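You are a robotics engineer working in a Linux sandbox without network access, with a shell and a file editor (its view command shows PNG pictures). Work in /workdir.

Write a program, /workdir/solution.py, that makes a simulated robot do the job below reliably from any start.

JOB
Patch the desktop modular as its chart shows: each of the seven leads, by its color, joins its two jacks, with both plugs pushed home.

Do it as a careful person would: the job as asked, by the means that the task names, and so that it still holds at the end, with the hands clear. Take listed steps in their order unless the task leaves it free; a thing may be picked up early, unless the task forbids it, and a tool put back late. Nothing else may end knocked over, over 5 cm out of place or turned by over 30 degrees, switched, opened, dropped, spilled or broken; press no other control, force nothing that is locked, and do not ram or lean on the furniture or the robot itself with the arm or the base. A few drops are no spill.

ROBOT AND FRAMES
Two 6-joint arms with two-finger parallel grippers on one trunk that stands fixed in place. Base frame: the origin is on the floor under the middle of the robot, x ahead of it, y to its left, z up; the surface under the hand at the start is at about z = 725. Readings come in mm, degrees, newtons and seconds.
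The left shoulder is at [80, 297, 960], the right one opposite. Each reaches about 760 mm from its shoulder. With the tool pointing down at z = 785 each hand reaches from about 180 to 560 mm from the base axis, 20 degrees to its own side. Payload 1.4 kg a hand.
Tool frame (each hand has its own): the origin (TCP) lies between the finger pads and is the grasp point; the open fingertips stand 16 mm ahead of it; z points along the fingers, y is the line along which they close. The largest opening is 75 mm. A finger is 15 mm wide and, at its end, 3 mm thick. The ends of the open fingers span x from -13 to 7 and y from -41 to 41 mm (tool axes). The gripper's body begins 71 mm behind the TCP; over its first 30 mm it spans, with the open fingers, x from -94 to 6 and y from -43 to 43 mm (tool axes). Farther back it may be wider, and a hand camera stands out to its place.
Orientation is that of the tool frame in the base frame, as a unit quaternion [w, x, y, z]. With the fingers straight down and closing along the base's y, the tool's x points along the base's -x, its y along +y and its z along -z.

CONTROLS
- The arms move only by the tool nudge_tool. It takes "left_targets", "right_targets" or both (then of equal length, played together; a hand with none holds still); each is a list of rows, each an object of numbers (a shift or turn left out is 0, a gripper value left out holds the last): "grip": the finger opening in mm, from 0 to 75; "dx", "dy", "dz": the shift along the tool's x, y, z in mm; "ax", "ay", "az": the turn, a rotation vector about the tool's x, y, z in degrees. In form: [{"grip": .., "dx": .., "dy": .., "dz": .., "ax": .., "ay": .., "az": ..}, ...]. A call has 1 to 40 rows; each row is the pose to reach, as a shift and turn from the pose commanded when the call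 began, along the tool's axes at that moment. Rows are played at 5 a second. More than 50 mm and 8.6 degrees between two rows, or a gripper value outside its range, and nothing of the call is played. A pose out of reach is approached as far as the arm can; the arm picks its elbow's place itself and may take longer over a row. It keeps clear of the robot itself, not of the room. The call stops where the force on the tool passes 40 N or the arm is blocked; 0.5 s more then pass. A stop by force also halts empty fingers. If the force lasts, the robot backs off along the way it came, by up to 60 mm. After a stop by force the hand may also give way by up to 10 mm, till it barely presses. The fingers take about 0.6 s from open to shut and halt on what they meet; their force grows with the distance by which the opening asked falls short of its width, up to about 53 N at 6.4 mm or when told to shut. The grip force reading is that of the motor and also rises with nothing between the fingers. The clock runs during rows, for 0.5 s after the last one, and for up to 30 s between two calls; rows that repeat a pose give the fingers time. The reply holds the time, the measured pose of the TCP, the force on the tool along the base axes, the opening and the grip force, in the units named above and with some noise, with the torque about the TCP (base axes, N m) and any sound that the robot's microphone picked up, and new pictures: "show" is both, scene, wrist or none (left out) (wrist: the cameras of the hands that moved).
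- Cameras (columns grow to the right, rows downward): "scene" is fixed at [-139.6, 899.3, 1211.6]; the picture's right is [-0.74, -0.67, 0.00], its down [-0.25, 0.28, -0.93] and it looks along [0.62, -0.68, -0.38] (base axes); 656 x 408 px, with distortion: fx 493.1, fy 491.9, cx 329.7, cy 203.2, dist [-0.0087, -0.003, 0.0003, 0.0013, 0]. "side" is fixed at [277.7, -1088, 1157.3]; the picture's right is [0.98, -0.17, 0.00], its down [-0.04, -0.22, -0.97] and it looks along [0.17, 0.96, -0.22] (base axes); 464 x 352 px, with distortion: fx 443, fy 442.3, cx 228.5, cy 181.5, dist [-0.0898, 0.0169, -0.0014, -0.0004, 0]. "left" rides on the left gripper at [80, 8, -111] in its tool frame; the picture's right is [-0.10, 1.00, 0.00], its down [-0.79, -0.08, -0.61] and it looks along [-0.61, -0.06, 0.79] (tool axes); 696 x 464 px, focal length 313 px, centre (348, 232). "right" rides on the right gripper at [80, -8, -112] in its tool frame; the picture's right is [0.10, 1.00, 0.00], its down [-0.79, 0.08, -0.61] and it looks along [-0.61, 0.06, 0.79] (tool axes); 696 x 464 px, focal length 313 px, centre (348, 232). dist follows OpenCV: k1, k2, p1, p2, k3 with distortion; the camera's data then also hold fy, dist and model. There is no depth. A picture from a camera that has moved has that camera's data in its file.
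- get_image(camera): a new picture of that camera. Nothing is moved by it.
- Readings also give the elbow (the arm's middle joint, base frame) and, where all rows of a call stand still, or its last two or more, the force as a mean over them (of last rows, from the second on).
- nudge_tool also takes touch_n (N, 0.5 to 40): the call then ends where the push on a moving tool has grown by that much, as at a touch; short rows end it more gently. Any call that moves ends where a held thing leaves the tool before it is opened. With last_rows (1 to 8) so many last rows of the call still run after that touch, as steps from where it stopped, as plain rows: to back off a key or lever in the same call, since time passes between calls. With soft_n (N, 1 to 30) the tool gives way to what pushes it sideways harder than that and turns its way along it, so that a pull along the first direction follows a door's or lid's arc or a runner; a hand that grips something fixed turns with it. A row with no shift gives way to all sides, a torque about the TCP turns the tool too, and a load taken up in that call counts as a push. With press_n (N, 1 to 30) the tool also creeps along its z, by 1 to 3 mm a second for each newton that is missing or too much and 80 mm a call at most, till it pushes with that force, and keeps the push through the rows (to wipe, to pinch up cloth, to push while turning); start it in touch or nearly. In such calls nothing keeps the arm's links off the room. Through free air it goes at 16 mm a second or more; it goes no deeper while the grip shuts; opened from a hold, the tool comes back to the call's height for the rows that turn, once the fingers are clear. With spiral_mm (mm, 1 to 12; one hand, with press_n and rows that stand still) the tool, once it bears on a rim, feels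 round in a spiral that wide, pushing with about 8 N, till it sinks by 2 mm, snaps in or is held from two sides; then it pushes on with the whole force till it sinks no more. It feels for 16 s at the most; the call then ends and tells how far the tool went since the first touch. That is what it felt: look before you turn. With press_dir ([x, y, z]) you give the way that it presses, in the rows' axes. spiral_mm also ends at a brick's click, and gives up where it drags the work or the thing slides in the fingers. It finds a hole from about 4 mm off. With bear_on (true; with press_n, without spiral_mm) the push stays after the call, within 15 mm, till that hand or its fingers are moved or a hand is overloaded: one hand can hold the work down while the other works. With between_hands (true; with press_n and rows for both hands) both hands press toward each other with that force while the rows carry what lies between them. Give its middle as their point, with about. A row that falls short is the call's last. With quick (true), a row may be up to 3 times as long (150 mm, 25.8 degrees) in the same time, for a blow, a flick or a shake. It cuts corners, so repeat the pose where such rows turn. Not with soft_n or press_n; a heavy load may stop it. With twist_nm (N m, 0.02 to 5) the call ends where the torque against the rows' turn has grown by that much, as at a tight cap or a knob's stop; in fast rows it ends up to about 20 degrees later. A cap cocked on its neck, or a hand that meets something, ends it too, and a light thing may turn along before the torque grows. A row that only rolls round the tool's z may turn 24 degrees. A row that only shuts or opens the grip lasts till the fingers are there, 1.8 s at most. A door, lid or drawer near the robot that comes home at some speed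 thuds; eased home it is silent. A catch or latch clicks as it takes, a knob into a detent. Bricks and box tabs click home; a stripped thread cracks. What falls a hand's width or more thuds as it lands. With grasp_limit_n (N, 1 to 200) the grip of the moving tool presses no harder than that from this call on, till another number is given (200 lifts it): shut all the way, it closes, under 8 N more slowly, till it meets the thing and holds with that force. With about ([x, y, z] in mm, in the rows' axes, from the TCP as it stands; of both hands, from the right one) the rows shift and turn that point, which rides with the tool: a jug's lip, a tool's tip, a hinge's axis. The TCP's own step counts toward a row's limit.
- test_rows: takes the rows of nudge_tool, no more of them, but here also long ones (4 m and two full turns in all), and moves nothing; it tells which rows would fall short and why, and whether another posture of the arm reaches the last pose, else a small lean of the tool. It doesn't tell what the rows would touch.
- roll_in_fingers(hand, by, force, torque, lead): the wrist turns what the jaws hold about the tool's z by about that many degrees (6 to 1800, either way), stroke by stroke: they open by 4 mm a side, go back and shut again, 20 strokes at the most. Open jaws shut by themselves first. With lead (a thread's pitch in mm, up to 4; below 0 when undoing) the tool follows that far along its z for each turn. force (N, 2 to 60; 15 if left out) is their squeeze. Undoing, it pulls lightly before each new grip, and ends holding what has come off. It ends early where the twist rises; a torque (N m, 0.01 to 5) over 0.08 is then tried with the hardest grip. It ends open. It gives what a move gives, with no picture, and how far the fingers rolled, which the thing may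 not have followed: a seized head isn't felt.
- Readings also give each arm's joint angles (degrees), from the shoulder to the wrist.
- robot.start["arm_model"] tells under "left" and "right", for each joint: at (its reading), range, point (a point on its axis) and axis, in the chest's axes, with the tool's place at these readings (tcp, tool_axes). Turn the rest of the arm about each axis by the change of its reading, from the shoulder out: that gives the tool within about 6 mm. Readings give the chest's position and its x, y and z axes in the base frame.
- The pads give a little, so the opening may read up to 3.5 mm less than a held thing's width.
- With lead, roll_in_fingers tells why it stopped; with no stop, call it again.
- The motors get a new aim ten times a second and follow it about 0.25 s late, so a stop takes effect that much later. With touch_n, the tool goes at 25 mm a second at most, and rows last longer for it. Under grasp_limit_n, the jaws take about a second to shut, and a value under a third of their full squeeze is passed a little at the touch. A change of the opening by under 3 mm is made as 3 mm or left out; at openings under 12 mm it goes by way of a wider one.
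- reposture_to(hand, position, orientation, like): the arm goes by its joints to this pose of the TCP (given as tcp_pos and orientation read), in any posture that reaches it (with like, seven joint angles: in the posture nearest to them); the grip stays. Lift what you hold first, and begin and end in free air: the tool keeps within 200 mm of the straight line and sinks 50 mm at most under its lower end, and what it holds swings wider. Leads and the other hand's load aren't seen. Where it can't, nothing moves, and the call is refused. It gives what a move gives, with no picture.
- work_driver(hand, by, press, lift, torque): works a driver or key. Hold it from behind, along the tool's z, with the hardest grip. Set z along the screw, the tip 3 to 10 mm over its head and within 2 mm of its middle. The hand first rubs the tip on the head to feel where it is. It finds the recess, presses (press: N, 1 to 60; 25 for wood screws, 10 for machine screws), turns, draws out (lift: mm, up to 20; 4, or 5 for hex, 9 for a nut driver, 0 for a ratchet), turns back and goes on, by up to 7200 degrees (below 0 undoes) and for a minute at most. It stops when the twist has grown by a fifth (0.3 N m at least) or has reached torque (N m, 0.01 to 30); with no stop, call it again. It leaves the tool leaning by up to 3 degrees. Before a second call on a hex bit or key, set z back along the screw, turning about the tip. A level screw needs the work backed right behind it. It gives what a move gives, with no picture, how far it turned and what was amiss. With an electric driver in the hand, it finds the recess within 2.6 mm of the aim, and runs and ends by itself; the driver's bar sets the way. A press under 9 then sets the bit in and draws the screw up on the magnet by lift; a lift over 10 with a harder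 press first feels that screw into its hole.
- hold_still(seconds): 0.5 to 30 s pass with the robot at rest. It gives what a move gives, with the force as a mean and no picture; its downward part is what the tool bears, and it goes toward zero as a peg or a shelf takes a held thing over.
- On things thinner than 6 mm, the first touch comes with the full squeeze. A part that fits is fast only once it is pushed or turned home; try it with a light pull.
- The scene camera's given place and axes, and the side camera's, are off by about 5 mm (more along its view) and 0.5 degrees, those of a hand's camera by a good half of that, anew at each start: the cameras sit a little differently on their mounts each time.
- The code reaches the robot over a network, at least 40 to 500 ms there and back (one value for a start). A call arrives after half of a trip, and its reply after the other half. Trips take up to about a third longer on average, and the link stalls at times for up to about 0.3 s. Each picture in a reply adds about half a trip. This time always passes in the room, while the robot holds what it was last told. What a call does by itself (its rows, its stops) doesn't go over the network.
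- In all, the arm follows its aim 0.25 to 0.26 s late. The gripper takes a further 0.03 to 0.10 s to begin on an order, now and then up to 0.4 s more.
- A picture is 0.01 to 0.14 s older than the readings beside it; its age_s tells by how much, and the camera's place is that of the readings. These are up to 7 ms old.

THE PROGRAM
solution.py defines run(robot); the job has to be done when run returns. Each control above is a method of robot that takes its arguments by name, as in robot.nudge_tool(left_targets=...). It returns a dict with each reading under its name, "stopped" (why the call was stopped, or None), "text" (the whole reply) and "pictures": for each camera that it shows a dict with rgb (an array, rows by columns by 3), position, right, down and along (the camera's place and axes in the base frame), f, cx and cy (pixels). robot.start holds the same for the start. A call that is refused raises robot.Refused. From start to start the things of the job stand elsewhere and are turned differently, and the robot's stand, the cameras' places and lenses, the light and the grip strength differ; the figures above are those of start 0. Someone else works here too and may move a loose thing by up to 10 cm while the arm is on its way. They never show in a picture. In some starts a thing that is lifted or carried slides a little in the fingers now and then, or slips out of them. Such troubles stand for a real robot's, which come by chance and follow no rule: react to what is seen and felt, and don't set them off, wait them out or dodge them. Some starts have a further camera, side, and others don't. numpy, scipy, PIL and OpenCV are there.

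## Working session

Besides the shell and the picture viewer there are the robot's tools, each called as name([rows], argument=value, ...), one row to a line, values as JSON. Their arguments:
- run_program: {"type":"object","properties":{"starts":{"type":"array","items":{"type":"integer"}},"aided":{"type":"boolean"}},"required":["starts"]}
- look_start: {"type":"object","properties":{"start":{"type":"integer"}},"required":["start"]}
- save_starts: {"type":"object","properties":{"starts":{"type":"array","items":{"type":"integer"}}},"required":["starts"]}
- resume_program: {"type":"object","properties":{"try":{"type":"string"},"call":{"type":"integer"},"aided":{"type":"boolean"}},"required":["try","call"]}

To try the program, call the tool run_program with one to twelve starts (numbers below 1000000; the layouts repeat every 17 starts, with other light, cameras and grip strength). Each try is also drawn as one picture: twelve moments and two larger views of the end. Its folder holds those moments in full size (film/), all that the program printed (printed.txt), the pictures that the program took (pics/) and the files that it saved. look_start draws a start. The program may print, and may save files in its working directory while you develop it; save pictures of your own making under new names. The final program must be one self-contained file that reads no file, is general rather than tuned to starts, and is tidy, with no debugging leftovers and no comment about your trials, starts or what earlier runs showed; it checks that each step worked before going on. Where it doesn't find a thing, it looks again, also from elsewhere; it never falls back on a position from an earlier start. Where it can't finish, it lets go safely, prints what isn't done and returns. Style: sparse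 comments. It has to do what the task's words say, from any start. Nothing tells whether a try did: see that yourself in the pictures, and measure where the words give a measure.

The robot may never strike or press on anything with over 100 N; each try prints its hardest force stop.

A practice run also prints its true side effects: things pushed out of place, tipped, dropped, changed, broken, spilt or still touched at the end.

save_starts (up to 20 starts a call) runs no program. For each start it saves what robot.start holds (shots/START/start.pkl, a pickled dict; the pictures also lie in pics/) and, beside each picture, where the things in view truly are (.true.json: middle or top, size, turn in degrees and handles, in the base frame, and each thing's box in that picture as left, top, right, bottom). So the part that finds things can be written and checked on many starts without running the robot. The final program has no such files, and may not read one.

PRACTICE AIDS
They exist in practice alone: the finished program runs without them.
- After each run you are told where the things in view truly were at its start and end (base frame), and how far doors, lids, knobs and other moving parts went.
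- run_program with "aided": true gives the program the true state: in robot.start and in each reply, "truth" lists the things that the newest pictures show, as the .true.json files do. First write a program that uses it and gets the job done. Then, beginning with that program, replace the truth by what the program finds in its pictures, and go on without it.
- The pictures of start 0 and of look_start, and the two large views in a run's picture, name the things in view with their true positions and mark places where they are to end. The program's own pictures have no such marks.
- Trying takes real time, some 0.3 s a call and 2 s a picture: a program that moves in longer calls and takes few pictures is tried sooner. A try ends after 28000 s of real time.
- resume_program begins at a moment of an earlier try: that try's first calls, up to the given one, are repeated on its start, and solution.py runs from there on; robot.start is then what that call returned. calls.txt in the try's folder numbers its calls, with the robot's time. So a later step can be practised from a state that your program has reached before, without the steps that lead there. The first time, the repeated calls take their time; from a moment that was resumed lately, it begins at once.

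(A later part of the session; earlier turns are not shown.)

```bash
cd /workdir && cat src/20_arm.py src/30_job.py
```

```text
class Trouble(Exception):
    """A step that did not work."""


def tool_axes(yaw, tilt, roll=0.0):
    """Fingers down, leaning by tilt toward the heading yaw."""
    return turn(Z * yaw) @ turn(X * roll) @ turn(-Y * tilt) @ np.diag([-1.0, 1, -1])


class Arm:
    """One arm. Its poses are true ones: the readings corrected by the offsets found from the panel."""

    PLAY = np.array([0.35, 1.4, 1.1, 1.0, 0.8, 0.7]) * DEG
    MARGIN = np.array([5, 5, 4, 3, 5, 3]) * DEG
    STIFFNESS = np.array([80, 80, 80, 14, 14, 14]) * 1000.0
    MOST_LAG = 17 * DEG
    # The hand's camera has to stay ahead of the robot's stand or above it: x and z.
    STAND = np.array([192.0, 885.0])

    def __init__(self, robot, side):
        start = robot.start
        self.robot, self.side = robot, side
        self.chain = Chain(start["arm_model"][side], Pose(np.array(start["chest axes"]).T, start["chest position"]))
        self.offset, self.gains, self.snaps = np.zeros(6), np.ones(3), 0
        self.note(start)
        self.mount = self.rated_mount = self.reading.inv() @ View(start["pictures"][side]).read
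        self.aim, self.usual = None, self.q

    def note(self, reply):
        w, x, y, z = reply[self.side + "_orientation"]
        self.reading = Pose(Rotation.from_quat([x, y, z, w]).as_matrix(), reply[self.side + "_tcp_pos"])
        self.q = self.chain.inverse(self.reading, np.array(reply[self.side + "_joint angles"])[Chain.JOINTS] * DEG)[0]
        self.force = np.array(reply[self.side + "_contact_force"])
        self.width = reply[self.side + "_gripper_width"]
        self.stopped = reply.get("stopped")
        self.fell_short = "out of reach" in reply.get("text", "")
        self.snaps += any("heard" in line and "snap" in line for line in reply.get("text", "").splitlines())
        self.reply = reply  #D

    @property
    def pose(self):
        return self.chain.forward(self.q + self.offset)[0]

    def joints_for(self, goal, near=None):
        q, miss = self.chain.inverse(goal, (self.q if near is None else near) + self.offset)
        return q - self.offset, miss

    def slack(self, goal):
        """How far the joints stay from their limits at the goal, below zero if it is out of reach."""
        q, miss = self.joints_for(goal, self.usual)
        room = np.minimum(q - self.chain.limits[:, 0], self.chain.limits[:, 1] - q) - self.MARGIN
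        free = (self.chain.forward(q)[0](self.rated_mount.t)[::2] - self.STAND).max()
        return min(room.min(), free * DEG) if miss < 0.5 else -1.0

    def look(self):
        reply = self.robot.get_image(camera=self.side)
        view = View(reply["pictures"][self.side], self.gains)
        view.arm = self
        view.q = self.q = self.chain.inverse(view.read @ self.rated_mount.inv(), self.q)[0]
        view.pose = self.pose @ self.mount
        return view

    def anchor(self):
        """Make the commanded pose known, if it is not, without going anywhere."""
        if self.aim is None:
            q, goal = self.q, self.chain.forward(self.q)[0]
            x, y, z, w = Rotation.from_matrix(goal.R).as_quat()
            with suppress(self.robot.Refused):
                self.note(self.robot.reposture_to(hand=self.side, position=goal.t.tolist(), orientation=[w, x, y, z]))
            self.aim = q

    def between(self, first, last):
        """Joint angles that lead to the last ones in steps that a row can take."""
        step = self.chain.forward(first)[0].error_to(self.chain.forward(last)[0])
        if np.linalg.norm(step[:3]) < 47 and np.linalg.norm(step[3:]) < 8.2 * DEG:
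            return [last]
        return self.between(first, (first + last) / 2) + self.between((first + last) / 2, last)

    def play(self, aims, grip=None):
        """Command these joint angles row by row; tells whether the arm followed to the end."""
        self.anchor()
        aims = [self.aim, *np.clip(aims, self.chain.limits[:, 0] + DEG, self.chain.limits[:, 1] - DEG)]
        rows = [row for first, last in zip(aims, aims[1:]) for row in self.between(first, last)]
        for first in range(0, len(rows), 40):
            self.anchor()
            origin, batch = self.chain.forward(self.aim)[0].inv(), rows[first:first + 40]
            steps = [origin @ self.chain.forward(aim)[0] for aim in batch]
            targets = [dict(zip(("dx", "dy", "dz", "ax", "ay", "az"), np.r_[step.t, rotvec(step.R) / DEG].tolist())) for step in steps]
            if grip is not None:
                targets[0]["grip"] = float(grip)
            self.note(self.robot.nudge_tool(**{self.side + "_targets": targets}))
            self.aim = batch[-1]
            if self.stopped or self.fell_short:
                self.aim = self.q if "now the measured one" in str(self.stopped) else None
                if self.stopped or np.abs(self.q - batch[-1]).max() > 5 * DEG:
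                    return False
        return True

    def follow(self, aims, grip=None):
        if not self.play(aims, grip):
            raise Trouble(f"the {self.side} arm was stopped: {self.stopped or 'out of reach'}")

    def route(self, goals, step):
        """Joint angles along straight lines through the goals, as far as the arm can follow them."""
        path, pose = [self.q], self.pose
        for goal in goals:
            twist = pose.error_to(goal)
            count = int(max(np.linalg.norm(twist[:3]) / step, np.linalg.norm(twist[3:]) / (5 * DEG))) + 1
            for part in np.arange(1, count + 1) / count:
                q, miss = self.joints_for(pose.moved(twist * part), path[-1])
                path.append(q)
            if miss > 5: log('   short', self.side, miss, goal.t, q / DEG)  #D
            pose = goal

    def lead(self, path):
        """Aims that run ahead of a joint path by what friction holds back."""
        return path[1:] + self.PLAY * np.clip(np.diff(path, axis=0) / (0.1 * DEG), -1, 1)

    def move(self, *goals, step=25.0, rest=1, grip=None):
        aims = self.lead(self.route(goals, step))
        self.follow(list(aims) + [aims[-1]] * rest, grip)

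    def travel(self, goal, height=870.0, **options):
        """Go to the goal by way of that height."""
        stops = [pose.shifted(Z * (height - pose.t[2])) for pose in (self.pose, goal) if pose.t[2] < height - 5]
        self.move(*stops, goal, step=35, **options)

        self.anchor()
        self.play([self.aim] * 3, opening)

    def creep(self, goal):
        """One small step to the goal, with each joint led by the lag that it has shown."""
        self.anchor()
        wanted = self.joints_for(goal)[0]
        error, lag = wanted - self.q, self.aim - self.q
        way = np.sign(error)
        engaged = way * lag > 0.5 * self.PLAY
        ahead = way * np.where(engaged, np.minimum(way * lag, 1.7 * self.PLAY), 0.8 * self.PLAY)
        moves = np.abs(error) > np.where(engaged, 0.03, 0.15) * DEG
        self.follow([np.where(moves, wanted + ahead, self.q + np.clip(lag, -0.7 * self.PLAY, 0.7 * self.PLAY))] * 2)

    def push(self, goals, way, point, force):
        """Go on that way from each goal in turn, and press at the point with this force."""
        aims = []
        for goal in goals:
            q = self.joints_for(goal)[0]
            onward = self.joints_for(goal.shifted(3 * way), q)[0] - q
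            wrench = np.r_[force, np.cross(point - goal.t, force)]
            spring = self.chain.forward(q + self.offset)[1].T @ wrench / self.STIFFNESS
            spring *= min(1, self.MOST_LAG / (np.abs(spring).max() + 1e-9))
            aims += [q + self.PLAY * np.clip(onward / (0.1 * DEG), -1, 1) + spring] * 2
        return self.play(aims)

    def relax(self):
        if self.aim is not None:
            self.play(np.linspace(self.aim, self.q, 4)[1:])

    def settle(self, goal, tolerance=1.0, tries=6):
        for _ in range(tries):
            error = self.pose.error_to(goal)
            if np.linalg.norm(error[:3]) < tolerance and np.linalg.norm(error[3:]) < 1.5 * DEG:
                break
            self.creep(goal)


FINGERTIPS = np.array([[5, 39.5, 16], [5, -39.5, 16]])


def find_fingertips(views):
    """Pixels of the open fingers' tips, which stay dark while the ground behind them changes, or None."""
    gray, steps, tips = np.max([view.gray for view in views], axis=0), np.arange(-22, 22.1, 0.25), []
    for centre in views[0].project(FINGERTIPS, views[0].arm.mount):
        patch = sample(gray, centre + np.stack(np.meshgrid(steps, steps), -1))
        dark, light = np.percentile(patch, (4, 60))
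        labels, _ = ndimage.label(patch < (dark + light) / 2)
        rows, columns = np.nonzero(labels == np.bincount(labels[-1], minlength=2)[1:].argmax() + 1)
        if light < dark + 25 or not len(rows) or not 0 < rows.min() < 150:
            return None
        tips.append(centre + steps[0] + 0.25 * np.array([columns[rows < rows.min() + 12].mean(), rows.min()]))
    return np.array(tips)


class Survey:
    """The panel's place and the arms' joint offsets, fitted to all views of the panel."""

    def __init__(self, arms):
        self.arms, self.sights, self.tips = arms, [], []
        self.x = np.r_[520.0, 170.0, PANEL_Z, 0.0, np.zeros(12 * len(arms))]
        self.spread = np.r_[1e3, 1e3, 2.0, 1.0, np.tile(np.r_[
            np.array([1.2, 1.2, 1.2, 2.5, 2.5, 2.5]) * DEG, [2.5] * 3, [0.3 * DEG] * 3], len(arms))]
        self.prior = self.x.copy()

    @staticmethod
    def frame(x):
        return Pose(turn(Z * x[3]), x[:3])

    @property
    def panel(self):
        return self.frame(self.x)

    def own(self, x, arm):
        first = 4 + 12 * self.arms.index(arm)
        return x[first:first + 6], arm.rated_mount.moved(x[first + 6:first + 12])

    def misses(self, x):
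        rows = []
        for arm, q, camera in self.sights:
            offset, mount = self.own(x, arm)
            tool, jacobian = arm.chain.forward(q + offset)
            rows.append(np.linalg.solve(jacobian, tool.error_to(self.frame(x) @ camera @ mount.inv())) / (0.25 * DEG))
        rows += [(view.project(FINGERTIPS, self.own(x, view.arm)[1]) - pixels).ravel() / 0.6 for view, pixels in self.tips]
        return np.concatenate(rows + [(x - self.prior) / self.spread])

    def add(self, view, camera):
        self.sights.append((view.arm, view.q, camera))
        self.refit()

    def refit(self):
        self.x = least_squares(self.misses, self.x, x_scale=self.spread.clip(None, 10), max_nfev=12, ftol=1e-4).x
        for arm in self.arms:
            arm.offset, arm.mount = self.own(self.x, arm)
class Bench:
    """The two arms, and what their cameras tell about the panel, the chart and the loose plugs."""

    def __init__(self, robot):
        self.robot = robot
        self.left, self.right = self.arms = [Arm(robot, "left"), Arm(robot, "right")]
        self.survey = Survey(self.arms)
        self.print, self.active = None, self.right
        self.loose = {colour: [] for colour in COLOURS}
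        self.chart, self.seated, self.snapped, self.home = {}, {}, set(), set()
        self.setbacks, self.grasps, self.picked_at, self.carrying = Counter(), 0, None, False

    @property
    def panel(self):
        return self.survey.panel

    @property
    def table(self):
        return self.panel.t[2] - FACE_HALF[1] + 1

    def park(self, arm):
        side = 1 if arm is self.left else -1
        arm.travel(Pose(tool_axes(0, 15 * DEG), [290, side * 440, 960]), 920)

    def use(self, arm):
        if self.active is not arm:
            self.park(self.active)
            self.active = arm
        return arm

    def facing(self, back, across, height, yaw=0.0, tilt=40.0, roll=0.0):
        """A tool pose before the panel, with angles in degrees."""
        return self.panel @ Pose(tool_axes(yaw * DEG, tilt * DEG, roll * DEG), [-back, across, height - self.panel.t[2]])

    def find_panel(self):
        arm = self.use(self.left)
        for across in (170, 60, 280, 120, 230):
            arm.move(Pose(tool_axes(0, 40 * DEG), [330, across, 930]), step=35, rest=4, grip=0)
            view = arm.look()
            camera, seen = find_jack_grid(view)
            if seen.sum() >= 15:
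                break
        else:
            raise Trouble("the synthesizer's panel was not found")
        self.survey.add(view, camera)
        for back, height in ((175, 895), (195, 905), (160, 880), (215, 920)):
            arm.move(self.facing(back, 0, height), rest=4)
            view = arm.look()
            camera, seen = find_jack_grid(view)
            if seen.all():
                break
        else:
            raise Trouble("not all jacks could be seen")
        self.print = PanelPrint(view, camera)
        arm.gains = white_balance(view, camera)
        self.survey.add(view, camera)

    def sight_panel(self, view, search=12.0):
        """The camera's pose in the panel's frame, or None."""
        found = self.print.locate(view, self.panel.inv() @ view.pose, search)
        return found and found[0]

    def calibrate(self, arm, stations):
        views = []
        for station in stations:
            goal = self.facing(*station)
            if arm.slack(goal) < 0:
                continue
            self.use(arm).move(goal, step=35, rest=4, grip=75)
            view = arm.look()
            views.append(view)
            known = sum(sight[0] is arm for sight in self.survey.sights)
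            guess = self.panel.inv() @ view.pose if known else find_jack_grid(view)[0]
            if guess is None:
                continue
            found = [self.print.locate(view, guess.shifted(Y * PITCH * shift)) for shift in (0, 1, -1)]
            if any(found):
                camera = max(filter(None, found), key=lambda match: match[1])[0]
                self.survey.add(view, camera)
                if not known:
                    arm.gains = white_balance(view, camera)
        if sum(sight[0] is arm for sight in self.survey.sights) < 3:
            raise Trouble(f"the {arm.side} hand's camera did not make out the panel")
        tips = find_fingertips(views)
        if tips is not None:
            self.survey.tips.append((views[0], tips))
            self.survey.refit()
        log('calibrated', arm.side, len(self.survey.sights), tips is not None, self.survey.x[:3], self.survey.x[3] / DEG, arm.offset / DEG, arm.mount.t - arm.rated_mount.t)  #D

    def find_chart(self):
        arm, readings = self.use(self.left), []
        for back, across, height, yaw in ((30, 30, 1010, 0), (10, 0, 1025, 0), (30, 120, 1020, 0), (30, -60, 1020, 0),
                                          (60, 60, 1020, 20), (60, 60, 1020, -20), (100, 0, 1040, 0)):
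            goal = self.facing(back, across, height, yaw, 65)
            if arm.slack(goal) > 0:
                arm.travel(goal, 990, rest=3, grip=0)
                reading = read_chart(arm.look())
                if reading and reading in readings:
                    arm.move(self.facing(140, across, 990, 0, 20), step=35)
                    return {jack: colour for colour, jacks in reading.items() for jack in jacks}
                readings.append(reading)
        raise Trouble("the chart could not be read")

    def prepare(self):
        """Find the panel, calibrate both arms on it and read the chart."""
        self.find_panel()
        self.calibrate(self.left, [(170, 170, 900, -25, 35), (100, 190, 860, 0, 25, 15), (90, 60, 850, 10, 45),
                                   (90, -120, 850, 0, 30, -15), (170, -150, 900, 20, 35)])
        chart = self.find_chart()
        self.look_for(COLOURS, [self.panel([-115, across, 0]) for across in (350, 170)])
        self.calibrate(self.right, [(200, -200, 910, 20, 40), (190, -330, 900, 40, 35), (130, -230, 860, 0, 30, 15),
                                    (110, -170, 860, 20, 45), (160, -120, 890, 0, 25, -15), (220, -60, 920, 10, 40)])
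        self.look_for(COLOURS, [self.panel([-115, -310, 0])])
        return chart

    def look_down(self, place, shift=0.0):
        """A view of the table round that place, or None if no arm reaches over it."""
        x, y, _ = self.panel.inv()(place)
        arms = sorted(self.arms, key=lambda arm: abs(place[1] - arm.chain.points[0, 1]) - 200 * (arm is self.active))
        for back, tilt in ((25, 5), (60, 15), (110, 25)):
            goal = self.facing(max(back - x, 70), y + shift, 885, 0, tilt)
            for arm in arms:
                if arm.slack(goal) > 0:
                    self.use(arm).travel(goal, rest=3, grip=GRIP_OPEN)
                    return arm.look()
        return None

    def is_loose(self, view, colour, plug):
        """Whether a plug seen there lies clear of the case and is none of the seated ones."""
        eye, tip = self.panel.inv()([view.pose.t, plug.at(PIN[1])])
        sight_line = eye + np.outer(np.linspace(0.5, 1, 60), tip - eye)
        hidden = (sight_line[:, 0] > 8) & (np.abs(sight_line[:, 1:]) < FACE_HALF).all(axis=1)
        seated = [self.panel(JACKS[jack] - X * out) for jack in self.seated if self.seated[jack] == colour for out in (15, 28)]
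        return (not hidden.any() and tip[0] < 150 and plug.at(MIDDLE)[2] < self.table + 50
                and all(np.linalg.norm(view.project(plug.at(MIDDLE)) - view.project(place)) > 10 for place in seated))

    def plugs_in(self, view, colour, guesses=()):
        """The loose plugs of that colour in the view."""
        fits = []
        for spot in [*spot_plugs(view, colour, self.table + 15), *guesses]:
            for guess in (spot, spot.reversed()):
                plug, found = fit_plug(view, guess, colour, lying(guess, self.table))
                cord = cord_ahead(view, plug.reversed(), colour) - cord_ahead(view, plug, colour)
                if found["barrel"] > 0.5: log('   cand', view.n, colour, self.panel.inv()(plug.point), round(plug.yaw / DEG), Q(found), round(cord, 2), has_colour(view, plug, colour))  #D
                if convincing(found) and cord > -0.15 and self.is_loose(view, colour, plug) and has_colour(view, plug, colour):
                    fits.append((sum(found.values()) + 3 * cord + 0.3 * plug.way[0], plug))
        return distinct(plug for _, plug in sorted(fits, key=lambda fit: -fit[0]))

    def look_for(self, colours, places, shift=0.0):
        """Look at these places, and note the loose plugs of these colours."""
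        for place in places:
            view = self.look_down(place, shift)
            for colour in colours if view else ():
                self.loose[colour] = distinct(self.plugs_in(view, colour) + self.loose[colour], 22)

    def find_plugs(self, colour):
        """Look afresh for the loose plugs of that colour: where they were, then all over the table."""
        wanted = 2 - list(self.seated.values()).count(colour)
        known, self.loose[colour] = [plug.at(MIDDLE) for plug in self.loose[colour]], []
        middle = np.mean(known, axis=0) if known else (self.picked_at or self.panel).t
        table = [self.panel([-back, across, 0]) for back in (110, 240) for across in np.arange(-450, 451, 150)]
        table.sort(key=lambda place: np.linalg.norm(place - middle))
        for place, shift in [(place, shift) for shift in (0, 45) for place in known] + [(place, 0) for place in table]:
            self.look_for([colour], [place], shift)
            if len(self.loose[colour]) >= wanted:
                break
        if not self.loose[colour]:
            raise Trouble(f"no loose {colour} plug was found")
        return self.loose[colour]
```

```bash
cd /workdir && sed -n 1,300p src/40_patch.py
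```

```text
GRIP_OPEN = 26.0
GRIP_TILT = 35 * DEG
STEEPEST_GRIP = 41 * DEG
LOWEST_FINGER_POINT = np.array([5.0, 0, 16])
# The tip's depth beyond the jack's first spring, and the most that the collar of a plug at home seems to stand off.
CAUGHT_DEPTH = 12.0
HOME_WITHIN = 3.2
HANGING_GAP = 21.0
# Roll, pitch and yaw (degrees) of the sway that leads a tip into a jack's mouth.
SWAY = np.array([[4, -2, 0], [-4, 0, 2], [4, 1.5, 0], [-4, 0, -2], [0, 0, 0]])
# Force and tip-down nod (degrees), raised step by step while a plug binds in its jack.
EFFORTS = [(5, 0), (8, 2), (8, 4), (10, 4), (10, 6), (12.5, 5), (12.5, 8), (15, 6), (17.5, 8), (20, 5)]

# How a lying plug is taken: the fingers' tilt, how far behind the collar, and their turn against the plug.
Grip = namedtuple("Grip", "tilt back twist", defaults=(22.0, 0.0))


def grasp_pose(plug, grip):
    """The tool pose that takes a lying plug, with the fingertips just at the ground."""
    pitch = np.arcsin(plug.way[2])
    axes = tool_axes(plug.yaw + grip.twist, min(grip.tilt + max(pitch, pitch / 2), STEEPEST_GRIP))
    return Pose(axes, plug.at(-grip.back) - Z * 6.5 - axes @ LOWEST_FINGER_POINT)


def hand_points(opening):
    """Points all over the outer faces of the fingers and the gripper's body, in the tool's frame."""
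    heights = np.arange(16, -101, -5.0)
    fronts = np.interp(heights, [-50, -38, -26, 16], [-95, -65, -47, -8])
    widths = np.minimum(opening / 2 + 3 + 0.29 * (16 - heights), 43)
    return np.array([(x, side * width, z) for z, front, width in zip(heights, fronts, widths)
                     for x in np.linspace(front, 5, 8) for side in (-1, 0, 1)])


def swayed(pose, pivot, degrees):
    return Pose(turn(degrees * DEG), pivot) @ pose.shifted(-pivot)


def holds_plug(arm):
    return 9 < arm.width < 16


def require_plug(arm):
    if not holds_plug(arm):
        raise Trouble("the plug has slipped in the fingers")


class Patcher(Bench):
    """Moves plugs from the table into jacks."""

    def clearance(self, pose, opening, jacks=()):
        """How far the hand stays from the case and from the plugs in these jacks."""
        points = (self.panel.inv() @ pose)(hand_points(opening))
        room = np.max([-points[:, 0], np.abs(points[:, 1]) - FACE_HALF[0] - 10, points[:, 2] - FACE_HALF[1]], axis=0).min()
        for jack in jacks:
            off = points - JACKS[jack]
            off[:, 0] -= np.clip(off[:, 0], BARREL[0] + 5, 0)
            room = min(room, np.linalg.norm(off, axis=1).min() - BARREL[2])
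        return room

    def roll_for(self, jack):
        """The lean that keeps the fingers off the plugs in the row above."""
        sides = [JACKS[other, 1] - JACKS[jack, 1] for other in self.seated if JACKS[other, 2] > JACKS[jack, 2]]
        return sum(np.sign(side) * (42 - abs(side)) * DEG for side in sides if abs(side) < PITCH)

    def grip_for(self, jack):
        """A leaning hand needs more tilt to pass under the case's edge."""
        return Grip(min(GRIP_TILT + 0.25 * abs(self.roll_for(jack)), STEEPEST_GRIP))

    def aimed(self, panel, jack, held, depth):
        """The tool pose that has the held plug's tip that deep in the jack."""
        side = unit(Y - held.way * held.way[1])
        axes = panel.R @ turn(X * self.roll_for(jack)) @ np.array([held.way, side, np.cross(held.way, side)])
        return Pose(axes, panel(JACKS[jack] + X * depth) - axes @ held.at(PIN[1]))

    @staticmethod
    def tip(arm, panel, jack, held):
        """The held plug's tip, measured from the jack's mouth."""
        require_plug(arm)
        return panel.inv()(arm.pose(held.at(PIN[1]))) - JACKS[jack]

    def ease_at_jack(self, arm, jack):
        """The degrees to spare in the arm's joints for plugging that jack."""
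        plug = Plug([0, 0, 0], X)
        held = plug.carried(grasp_pose(plug, self.grip_for(jack)).inv())
        poses = (self.aimed(self.panel, jack, held, 25), self.aimed(self.panel, jack, held, -25).shifted(Z * 80),
                 self.flat_grasp(self.panel, jack, -5, 0))
        return min(map(arm.slack, poses)) / DEG

    def ease_at_plug(self, arm, plug, grip):
        """The degrees to spare in the arm's joints, or the mm round the hand, for taking that plug."""
        grasp = grasp_pose(plug, grip)
        return min(arm.slack(grasp) / DEG, arm.slack(grasp.shifted(Z * 60)) / DEG,
                   *(self.clearance(grasp.shifted(Z * height), GRIP_OPEN, self.seated) for height in (0, 25, 50)))

    def hover(self, arm, colour, plug, grip):
        """Bring the open fingers over the plug, following it if it has moved; returns it and the place it is seen from."""
        for _ in range(4):
            self.use(arm).travel(grasp_pose(plug, grip).shifted(Z * 50), 850, rest=3, grip=GRIP_OPEN)
            view = arm.look()
            seen = min(self.plugs_in(view, colour, [plug]), key=plug.distance, default=None)
            if seen is None:
                break
            log(' hover', view.n, colour, self.panel.inv()(seen.point), 'yaw', round(seen.yaw / DEG, 1), 'pitch', round(seen.way[2] / DEG, 1), 'moved', seen.point - plug.point, 'ease', self.ease_at_plug(arm, seen, grip), True, True)  #D
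            self.loose[colour] = distinct([seen] + self.loose[colour], 22)
            if self.ease_at_plug(arm, seen, grip) < -4:
                break
            if seen.distance(plug) < 20 and abs(wrap(seen.yaw - plug.yaw)) < 15 * DEG:
                return seen, view.pose.t
            plug = seen
        raise Trouble(f"the {colour} plug is not where it was seen")

    @staticmethod
    def touch_down(arm, grasp):
        """Lower the open fingers until they meet the ground; returns how far above the grasp that is."""
        arm.move(grasp.shifted(Z * 18), step=12)
        arm.creep(grasp.shifted(Z * 13))
        arm.settle(grasp.shifted(Z * 8), tolerance=1.5, tries=3)
        for height in (5, 2, -1, -3.5):
            arm.creep(grasp.shifted(Z * height))
            log('  step', height, arm.pose.error_to(grasp)[:3], arm.force)  #D
            above = arm.pose.t[2] - grasp.t[2]
            if above < -2 or above > height + 7:
                break
        log('  down', arm.pose.error_to(grasp)[:3], arm.force)  #D
        return max(above, -2)

    def pick(self, arm, colour, plug, grip):
        """Grasp and lift the plug; returns its place in the tool's frame."""
        for aside in (0, 5, -5):
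            plug, eye = self.hover(arm, colour, plug, grip)
            offset = aside * grasp_pose(plug, grip).R[:, 1]
            rise = self.touch_down(arm, grasp_pose(plug, grip).shifted(offset))
            if 2.5 < rise < 9:
                plug = plug.raised(eye, rise)
                rise = self.touch_down(arm, grasp_pose(plug, grip).shifted(offset))
            if rise < 3:
                break
        else:
            raise Trouble(f"something lies in the way of the {colour} plug")
        plug = plug.raised(eye, 0.7 * rise)
        self.picked_at = grasp_pose(plug, grip)
        arm.relax()
        arm.set_grip(0)
        self.grasps += 1
        log('  closed', arm.width, arm.pose.error_to(self.picked_at)[:3], arm.force)  #D
        if not (holds_plug(arm) or grip.back > -BARREL[0] and 3 < arm.width < 16):
            raise Trouble(f"the fingers missed the {colour} plug")
        self.carrying, held = True, plug.carried(arm.pose.inv())
        arm.move(arm.pose.shifted(Z * 30), step=10, rest=0)
        return Plug(held.point * [1, 0, 1], held.way * [1, 0, 1])

    def local_panel(self, view):
        """The panel's pose as the arm's readings have it near the view's place."""
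        camera = self.sight_panel(view)
        log('  local', bool(camera), camera and (view.pose @ camera.inv())(camera.t * [0, 1, 0]) - self.panel(camera.t * [0, 1, 0]))  #D
        return view.pose @ camera.inv() if camera else self.panel

    def check(self, arm, colour, grasped, trust):
        """The panel's pose and the plug's place in the fingers, seen afresh."""
        require_plug(arm)
        view = arm.look()
        held = fit_held(view.from_pose(arm.mount), colour, grasped, trust)
        log('  held', view.n, arm.width, 'pred', grasped.at(-20), grasped.at(30), 'seen', held.at(-20), held.at(30))  #D
        return self.local_panel(view), held

    def approach(self, arm, panel, jack, held, depths):
        """Creep toward the jack, pausing where the tip strays from its axis."""
        for depth in depths:
            for _ in range(3):
                arm.creep(self.aimed(panel, jack, held, depth))
                log('   creep', depth, self.tip(arm, panel, jack, held), arm.force)  #D
                if depth >= 0 or np.linalg.norm(self.tip(arm, panel, jack, held)[1:]) < 1.5 - 0.3 * depth:
                    break

    def deepest(self, jack, held):
        """How deep to push the held plug with this grasp: past the jack's first spring, as far as the hand has room."""
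        for depth, room in ((17.5, 2), (16, 1), (14, -2)):
            if self.clearance(self.aimed(self.panel, jack, held, depth), 13) > room:
                return depth
        raise Trouble("the plug has turned in the fingers")

    def insert(self, arm, colour, grasped, jack):
        """Carry the held plug to the jack and push it in far enough to stay there."""
        require_plug(arm)
        panel, start = self.panel, arm.pose
        above = self.aimed(panel, jack, grasped, -35)
        above = above.shifted(Z * (860 - above.t[2]))
        onward = start.moved(start.error_to(above) * 0.2)
        arm.move(onward.shifted(Z * (860 - onward.t[2])), above, self.aimed(panel, jack, grasped, -26), step=20, rest=2)
        panel, held = self.check(arm, colour, grasped, 3)
        for trust, *miss in ((3, 0, 0), (1, 0, 0), (3, 0, 1.5), (1, 0, -1.5), (3, 2, 0), (1, -2, 0)):
            self.deepest(jack, held)
            self.approach(arm, panel, jack, held, (-22, -18, -14, -10.5, -7.5))
            before = self.tip(arm, panel, jack, held)  #D
            panel, held = self.check(arm, colour, grasped, trust)
            log('  NEAR', before, self.tip(arm, panel, jack, held))  #D
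            if self.enter(arm, panel.shifted(panel.R @ np.r_[0, miss] + 0.4 * Z), jack, held):
                for _ in range(3):
                    self.push_in(arm, panel, jack, held, 15, self.deepest(jack, held))
                    before = self.tip(arm, panel, jack, held)  #D
                    panel, held = self.check(arm, colour, grasped, trust)
                    log('  CAUGHT', before, self.tip(arm, panel, jack, held), (panel.R.T @ arm.pose.R @ held.way)[1:] / DEG)  #D
                    depth, *off = self.tip(arm, panel, jack, held)
                    if np.linalg.norm(off) > 3.5 or depth < 3:
                        break
                    if depth > CAUGHT_DEPTH:
                        return
            arm.relax()
            arm.move(self.aimed(panel, jack, held, -26), step=6)
        raise Trouble(f"the {colour} plug did not go into its jack")

    def enter(self, arm, panel, jack, held):
        """Set the tip gently on the jack and sway it into the mouth; tells whether it went in."""
        ahead, mouth = panel.R[:, 0], panel(JACKS[jack])
        self.approach(arm, panel, jack, held, (-5, -2.5, 0))
        log('  TOUCH', self.tip(arm, panel, jack, held))  #D
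        arm.push([arm.pose], ahead, arm.pose(held.at(PIN[1])), 3 * ahead)
        for force in (3, 4, 5, None):
            depth, *off = self.tip(arm, panel, jack, held)
            log('   press', force, self.tip(arm, panel, jack, held), arm.force)  #D
            if depth > 4.5 or np.linalg.norm(off) > 5 or not force:
                break
            goal = self.aimed(panel, jack, held, max(depth, 0) + 0.5)
            if not arm.push([swayed(goal, mouth, panel.R @ sway) for sway in SWAY], ahead, mouth, force * ahead):
                return False
        log('  ENTER', depth > 3.5 and np.linalg.norm(off) < 5, self.tip(arm, panel, jack, held))  #D
        return depth > 3.5 and np.linalg.norm(off) < 5

    def push_in(self, arm, panel, jack, held, most, enough=np.inf):
        """Push the held plug on, working it where it binds, until it is deep enough or snaps home."""
        ahead, mouth, snaps, effort, stuck = panel.R[:, 0], panel(JACKS[jack]), arm.snaps, 0, False
        for _ in range(30):
            depth, (force, nod) = self.tip(arm, panel, jack, held)[0], EFFORTS[effort]
            goal = self.aimed(panel, jack, held, depth + 3 - 0.15 * force)
            while nod > 0 and self.clearance(self.panel @ panel.inv() @ swayed(goal, mouth, panel.R @ Y * nod), 13) < 1:
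                nod -= 1
            sways = [(4, nod, 0), (-4, nod, 1.5), (4, nod / 2, -1.5), (-4, -1.5, 0)] * int(stuck) + [(0, 0, 0)]
            went = arm.push([swayed(goal, mouth, panel.R @ sway) for sway in sways], ahead, mouth, force * (ahead - 0.05 * Z))
            log('   home', force, nod, stuck, self.tip(arm, panel, jack, held), arm.force, panel.R.T @ goal.error_to(arm.pose)[3:] / DEG)  #D
            reached = self.tip(arm, panel, jack, held)[0]
            stuck = reached < depth + 1.2
            effort += stuck
            if not went or arm.snaps > snaps or reached - 0.2 * force > enough or effort == len(EFFORTS) or EFFORTS[effort][0] > most:
                break
        arm.relax()
        log('  HOME', arm.snaps > snaps, jack, force, self.tip(arm, panel, jack, held), arm.force)  #D
        if arm.snaps > snaps:
            self.snapped.add(jack)

    def let_go(self, arm, opening=GRIP_OPEN):
        self.carrying = False
        arm.set_grip(opening)

    def release(self, arm, jack):
        self.let_go(arm, GRIP_OPEN - 4)
        pose, ahead = arm.pose, self.panel.R[:, 0]
        up = self.panel.R @ turn(X * self.roll_for(jack))[:, 2]
        arm.move(pose.shifted(20 * up - 14 * ahead), pose.shifted(70 * up - 35 * ahead), step=12, rest=0)

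    def flat_grasp(self, panel, jack, gap, flatter):
        """A grasp of a plug that stands in its jack, with the fingers lying flat enough for a firm push."""
        roll, tilt = self.roll_for(jack), (58 if JACKS[jack, 2] > 0 else 50) + flatter
        return panel @ Pose(tool_axes(0, tilt * DEG, roll), JACKS[jack] + turn(X * roll) @ [-gap - 26, 0, 6])

    def regrasp(self, arm, grasp, jack):
        up, ahead = self.panel.R @ turn(X * self.roll_for(jack))[:, 2], self.panel.R[:, 0]
        arm.move(grasp.shifted(70 * up - 30 * ahead), grasp.shifted(16 * up - 4 * ahead), step=14, grip=GRIP_OPEN)
        arm.settle(grasp)
        arm.set_grip(0)
        self.grasps += 1
        log('  regrasp', arm.width, arm.pose.error_to(grasp)[:3], arm.force)  #D

    def push_home(self, arm, panel, jack, gap, attempt):
        """Grasp the plug anew and push it home; tells whether the fingers found it."""
        self.regrasp(arm, self.flat_grasp(panel, jack, gap, 2 * attempt), jack)
        found = holds_plug(arm)
        if found:
            self.push_in(arm, panel, jack, Plug(JACKS[jack] - X * gap, X).carried(arm.pose.inv() @ panel), 20)
        self.release(arm, jack)
        return found

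    def take_out(self, arm, panel, jack, plug):
        """Grasp a plug that hangs by its tip, to have it laid on the table."""
        colour, grip = self.seated[jack], Grip(GRIP_TILT)
        place = self.free_place(colour, plug.carried(panel), arm, grip, arm)
        self.picked_at, self.loose[colour] = grasp_pose(place, grip), [place] + self.loose[colour]
        grasp = self.flat_grasp(panel, jack, -26, -9).shifted(panel.R @ (plug.at(-22) - JACKS[jack]))
        self.use(arm).travel(grasp.shifted(Z * 80 - 30 * panel.R[:, 0]), 860)
        self.regrasp(arm, grasp, jack)
        self.carrying = True

    def plug_at(self, view, jack):
        """That jack's plug, or None if it is not made out. All is in the panel's frame."""
        mouth, colour = JACKS[jack], self.seated[jack]

        def merit(fit):
            return sum(fit[1][part] for part in ("barrel", "front", "rear", "cone"))

        def straight(gap):
            return fit_plug(view, Plug(mouth - X * gap, X), colour,
```

```bash
cd /workdir && sed -n 301,530p src/40_patch.py; cat src/50_run.py; cat dbg.py e12.py
```

```text
                            lambda plug: np.r_[(plug.point[0] + gap) / 10, (plug.at(10) - mouth)[1:] / 0.7, plug.way[1:] / 0.03])

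        def askew(aside, droop):
            way = unit(np.array([1, aside, droop]))
            return fit_plug(view, Plug(mouth - 25 * way, way), colour, hanging(mouth))

        plug, found = max(map(straight, (0, 6, 12, 18, 24)), key=merit)
        log(' GAP', view.n, colour, jack, plug.point - mouth, Q(found), self.is_empty(view, jack))  #D
        clear = found["barrel"] > 0.5 and found["front"] + found["rear"] + found["cone"] > 1.6
        if not (clear and -plug.point[0] < HANGING_GAP or jack in self.snapped):
            hung, found = max((askew(*slopes) for slopes in product((-0.25, 0, 0.25), (0.1, 0.3))), key=merit)
            log(' HANG', view.n, colour, jack, hung.point - mouth, hung.way, Q(found))  #D
            if convincing(found) and -hung.point[0] > HANGING_GAP:
                return hung
        return Plug(mouth + X * plug.point[0], X) if clear else None

    @staticmethod
    def is_empty(view, jack):
        return any(np.linalg.norm(dark_spots(view)[:, :2] - view.project(JACKS[jack]), axis=1) < 2.5)

    def inspect(self, arm, jack):
        """That jack's plug in the panel's frame, or None if no view shows it, and the panel's pose there."""
        panel, empty = self.panel, 0
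        for back, aside, height, yaw, tilt in ((65, 0, 870, 0, 22), (75, 45, 875, -15, 30), (75, -45, 875, 15, 30), (80, 0, 870, 0, 32)):
            goal = self.facing(back, JACKS[jack, 1] + aside, height, yaw, tilt)
            if arm.slack(goal) < 0:
                continue
            self.use(arm).travel(goal, 860, rest=3, grip=60)
            view = arm.look()
            panel = self.local_panel(view)
            view = view.from_pose(panel.inv() @ view.pose)
            plug = self.plug_at(view, jack)
            if plug:
                return plug, panel
            empty += self.is_empty(view, jack)
        if empty:
            self.come_out(jack)
        return None, panel

    def come_out(self, jack):
        self.snapped.discard(jack)
        raise Trouble(f"the {self.seated.pop(jack)} plug has come out of its jack")

    def secure(self, arm, jack):
        """Push that jack's plug home, until it has been heard and is seen to be."""
        for attempt in range(5):
            plug, panel = self.inspect(arm, jack)
            gap = -plug.point[0] if plug else 12
            if plug and gap > HOME_WITHIN:
                self.snapped.discard(jack)
            if jack in self.snapped or gap < HOME_WITHIN / 2 and attempt > 1:
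                self.home.add(jack)
                return
            if gap > HANGING_GAP:
                self.take_out(arm, panel, jack, plug)
                self.come_out(jack)
            if attempt < 4 and not self.push_home(arm, panel, jack, gap, attempt) and not plug:
                self.come_out(jack)
        raise Trouble(f"a {self.seated[jack]} plug does not go home")

    def lay_down(self, arm, pose):
        """Lower the fingers from above that pose until they meet the ground, and let go."""
        arm.travel(pose.shifted(Z * 24), 840)
        for height in range(20, -5, -4):
            arm.creep(pose.shifted(Z * height))
            log('   lay', height, arm.pose.error_to(pose)[:3], arm.force)  #D
            if arm.pose.t[2] > pose.t[2] + height + 4.5:
                break
        arm.relax()
        self.let_go(arm)
        arm.move(arm.pose.shifted(Z * 60), step=15)

    def free_place(self, colour, plug, giver, grip, taker):
        """A clear spot near the plug, within its cord's reach, that suits both arms; as the plug would lie there."""
        anchors = [self.panel(JACKS[jack]) for jack in self.seated if self.seated[jack] == colour]
        middle = np.clip(plug.point[1], -60, 60) if giver is not taker else plug.point[1]
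        views = [self.look_down(np.array([self.panel.t[0] - back, middle, 0])) for back in (110, 190)]
        footprint = np.array([(x, y, 0) for x in np.arange(-60, 41, 2.5) for y in np.arange(-30, 31, 2.5)])
        options = []
        for back, aside, view in product(range(70, 230, 10), range(-200, 201, 20), filter(None, views)):
            place = Plug([self.panel.t[0] - back, middle + aside, self.table + 7], X)
            pixels = view.project(place.point + footprint)
            if view.sees(pixels).all() and self.panel.inv()(place.point)[0] < -80:
                colours = sample(view.smooth, pixels)
                shades = colours / (colours.sum(1, keepdims=True) + 30)
                clutter = np.percentile(np.linalg.norm(shades - np.median(shades, axis=0), axis=1), 98)
                strain = sum(max(np.linalg.norm(place.point - anchor) - 230, 0) for anchor in anchors)
                options.append((clutter * 20 + place.distance(plug) / 300 + strain / 20, place))
        for cost, place in sorted(options, key=lambda option: option[0]):
            turned = [Plug(place.point, heading(yaw * DEG)) for yaw in (-40, 0, 40)]
            if self.ease_at_plug(giver, place, grip) > 0 and all(self.ease_at_plug(taker, other, Grip(GRIP_TILT)) > 5 for other in turned):
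                log(' place', place.point, self.panel.inv()(place.point), cost)  #D
                return place
        raise Trouble("there is no free spot that both arms reach")

    def relay(self, colour, plug, taker):
        """Lay the plug where the taker can grasp it well."""
        def merit(way):
            arm, grip = way
            awkward = abs(grip.tilt - GRIP_TILT) / (10 * DEG) + (grip.back - 22) / 3 + abs(grip.twist) / (8 * DEG)
            return min(self.ease_at_plug(arm, plug, grip), 10) - awkward + 0.5 * (arm is taker)

        grips = [Grip(tilt * DEG, back, twist * DEG) for tilt, back, twist in product((10, 22, 35, 41), (22, 33), (-15, 0, 15))]
        arm, grip = max(product(self.arms, grips), key=merit)
        log(' relay', arm.side, grip.tilt / DEG, grip.back, grip.twist / DEG, self.ease_at_plug(arm, plug, grip))  #D
        if self.ease_at_plug(arm, plug, grip) < -4:
            raise Trouble(f"no arm reaches the {colour} plug")
        place = self.free_place(colour, plug, arm, grip, taker)
        self.pick(arm, colour, plug, grip)
        self.lay_down(arm, grasp_pose(place, grip._replace(twist=0)))
        self.loose[colour] = [place] + [other for other in self.loose[colour] if other.distance(plug) > 22]

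    def patch(self, colour, jacks):
        """Put one loose plug of that colour into one of these jacks, or bring it nearer to that."""
        plugs = self.find_plugs(colour)
        plugs.sort(key=lambda plug: abs(self.panel.inv()(plug.point)[1] - JACKS[jacks, 1].mean()))
        plug = plugs[self.setbacks[colour] // 4 % len(plugs)]
        spans = {jack: max(np.linalg.norm(self.panel(JACKS[jack])[:2] - other.point[:2]) for other in plugs) for jack in jacks}
        jack = max(jacks, key=lambda jack: spans[jack] if spans[jack] < 290 else -spans[jack])
        ways = {(arm, grip): min(self.ease_at_jack(arm, jack), self.ease_at_plug(arm, plug, grip) - 2 * index, 20)
                for arm in self.arms for index, grip in enumerate((self.grip_for(jack), Grip(STEEPEST_GRIP)))}
        arm, grip = way = max(ways, key=lambda way: ways[way] + 5 * (way[0] is self.active and ways[way] > 0))
        log('PATCH', round(max(a.reply.get('clock', 0) for a in self.arms)), colour, jack, arm.side, self.panel.inv()(plug.point), round(plug.yaw / DEG), [round(r) for r in ways.values()], 'roll', round(self.roll_for(jack) / DEG))  #D
        if ways[way] <= 0 or self.setbacks[colour] % 4 == 2:
            self.relay(colour, plug, self.arm_for(jack))
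            self.setbacks[colour] += self.setbacks[colour] % 4 == 2
            return
        held = self.pick(arm, colour, plug, grip)
        try:
            self.insert(arm, colour, held, jack)
        except Trouble:
            log('LOST', arm.width)  #D
            # A plug that has left the fingers may have stayed in the jack.
            if arm.width > 1:
                raise
        self.loose[colour] = [other for other in plugs if other is not plug] or [plug]
        self.seated[jack] = colour
        self.release(arm, jack)
        self.secure(arm, jack)

    def arm_for(self, jack):
        return max(self.arms, key=lambda arm: min(self.ease_at_jack(arm, jack), 15) + 3 * (arm is self.active))

    def recover(self):
        """Lay a held plug back where it was taken, and raise the open hand."""
        arm = self.active
        try:
            arm.relax()
            if self.carrying and arm.width > 1:
                arm.move(arm.pose.shifted(-30 * self.panel.R[:, 0]), step=10)
                self.lay_down(arm, self.picked_at)
        except Trouble as trouble:
            print(trouble)
        self.let_go(arm)
        arm.play(arm.route([arm.pose.shifted(Z * max(10, 860 - arm.pose.t[2]) - 20 * self.panel.R[:, 0])], 15)[1:])

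    def next_lead(self):
        """The colour to do next and its jacks that are not done, or None.

        A plug in the upper row is in the way of the jack below it, so that one comes first."""
        jacks = {}
        for jack, colour in self.chart.items():
            if jack not in self.home and self.setbacks[colour] < 12:
                jacks.setdefault(colour, []).append(jack)

        def empty(jack):
            return jack in self.chart and jack not in self.seated

        def urgency(colour):
            hinders = any(empty(jack) and empty(jack + 9) and self.chart[jack + 9] != colour for jack in jacks[colour])
            frees = any(empty(jack) and empty(jack - 9) for jack in jacks[colour])
            places = [abs(self.panel.inv()(plug.point)[1]) for plug in self.loose[colour]]
            return self.setbacks[colour] // 4, hinders, colour not in self.seated.values(), not frees, min(places, default=500)

        return min(jacks.items(), key=lambda item: urgency(item[0]), default=None)

    def review(self):
        """Look over all plugs once more; those that do not seem home are no longer counted as such."""
        gaps = {jack: [] for jack in self.home}
        for across in (-140, -50, 50, 140):
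            goal = self.facing(75, across, 880, 0, 26)
            arm = self.use(max(self.arms, key=lambda arm: min(arm.slack(goal), 5 * DEG) + DEG * (arm is self.active)))
            arm.travel(goal, rest=3, grip=75)
            view = arm.look()
            view = view.from_pose(self.local_panel(view).inv() @ view.pose)
            for jack in gaps:
                plug = abs(JACKS[jack, 1] - across) < 100 and self.plug_at(view, jack)
                gaps[jack] += [-plug.point[0]] if plug else []
        log('REVIEW', {jack: np.round(seen, 1).tolist() for jack, seen in gaps.items()})  #D
        self.home = {jack for jack, seen in gaps.items() if seen and np.median(seen) < HOME_WITHIN}

    def work(self):
        self.chart = self.prepare()
        reviewed = None
        for _ in range(150):
            colour, jacks = self.next_lead() or (None, [])
            seated = [jack for jack in jacks if jack in self.seated]
            try:
                if seated:
                    self.secure(self.arm_for(seated[0]), seated[0])
                elif jacks:
                    self.patch(colour, jacks)
                elif reviewed != self.grasps:
                    reviewed = self.grasps
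                    self.review()
                else:
                    return
            except (Trouble, self.robot.Refused) as trouble:
                log('TROUBLE', trouble)  #D
                self.setbacks[colour] += 1
                self.recover()

    def finish(self):
        """Let go, put the hand aside and tell what is not done."""
        try:
            if self.carrying:
                self.recover()
            self.park(self.active)
        except (Trouble, self.robot.Refused) as trouble:
            print(trouble)
        if not self.chart:
            print("not done: no lead is patched")
        for jack, colour in self.chart.items():
            if jack not in self.home:
                print(f"not done: no {colour} plug is home in jack {jack % 9 + 1} of the {'upper' if jack < 9 else 'lower'} row")
def run(robot):
    job = Patcher(robot)
    try:
        job.work()
    except (Trouble, robot.Refused) as trouble:
        print(trouble)
    finally:
        job.finish()
import pickle,time,traceback
np.set_printoptions(precision=2,suppress=True,linewidth=220)
_LOG=open('log.txt','a')
def log(*a):
    print(*a,file=_LOG,flush=True)
VIEWS=[]
_look=Arm.look
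def look(self):
    v=_look(self); v.n=len(VIEWS)
    VIEWS.append(dict(rgb=np.round(v.rgb/self.gains).astype(np.uint8),gains=self.gains,side=self.side,q=v.q,read=(v.read.R,v.read.t),pose=(v.pose.R,v.pose.t),tool=(self.pose.R,self.pose.t),width=self.width,f=v.f))
    pickle.dump(VIEWS[-1],open('view%03d.pkl'%v.n,'wb')); VIEWS[-1]=None
    return v
Arm.look=look
import os
START=int(os.getcwd().split('start')[-1].split('_')[0]) if 'start' in os.getcwd() else -1
_note=Arm.note
def note(self,reply):
    _note(self,reply)
    extra=[l for l in reply.get('text','').split('\n') if l and ('out of reach' in l or not l.startswith(('left','right','chest','clock','stops so','truth')))]
    if extra and reply.get('clock',0)>0: log('   !!',reply.get('clock'),self.side,self.reading.t,self.force,extra)
Arm.note=note
def Q(q): return ' '.join(f'{k[0]}{x:.1f}' for k,x in q.items())
_play=Arm.play
_J=open('joints.txt','a')
def play(self,aims,grip=None,**k):
    import sys
    q0,a0=self.q,(self.q*np.nan if self.aim is None else self.aim)
    r=_play(self,aims,grip,**k)
    print(sys._getframe(1).f_code.co_name,self.side,len(VIEWS),*np.round(np.r_[q0,a0,aims[-1],self.q]/DEG,3),file=_J,flush=True)
    return r
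Arm.play=play
def run(robot):
    J=Patcher(robot)
    try:
        try: J.work()
        except Trouble as t: log('GAVE UP',t)
        J.finish()
        print(len(J.seated),len(J.home),dict(J.setbacks))
    except Exception: log(traceback.format_exc()); print('crash')
```

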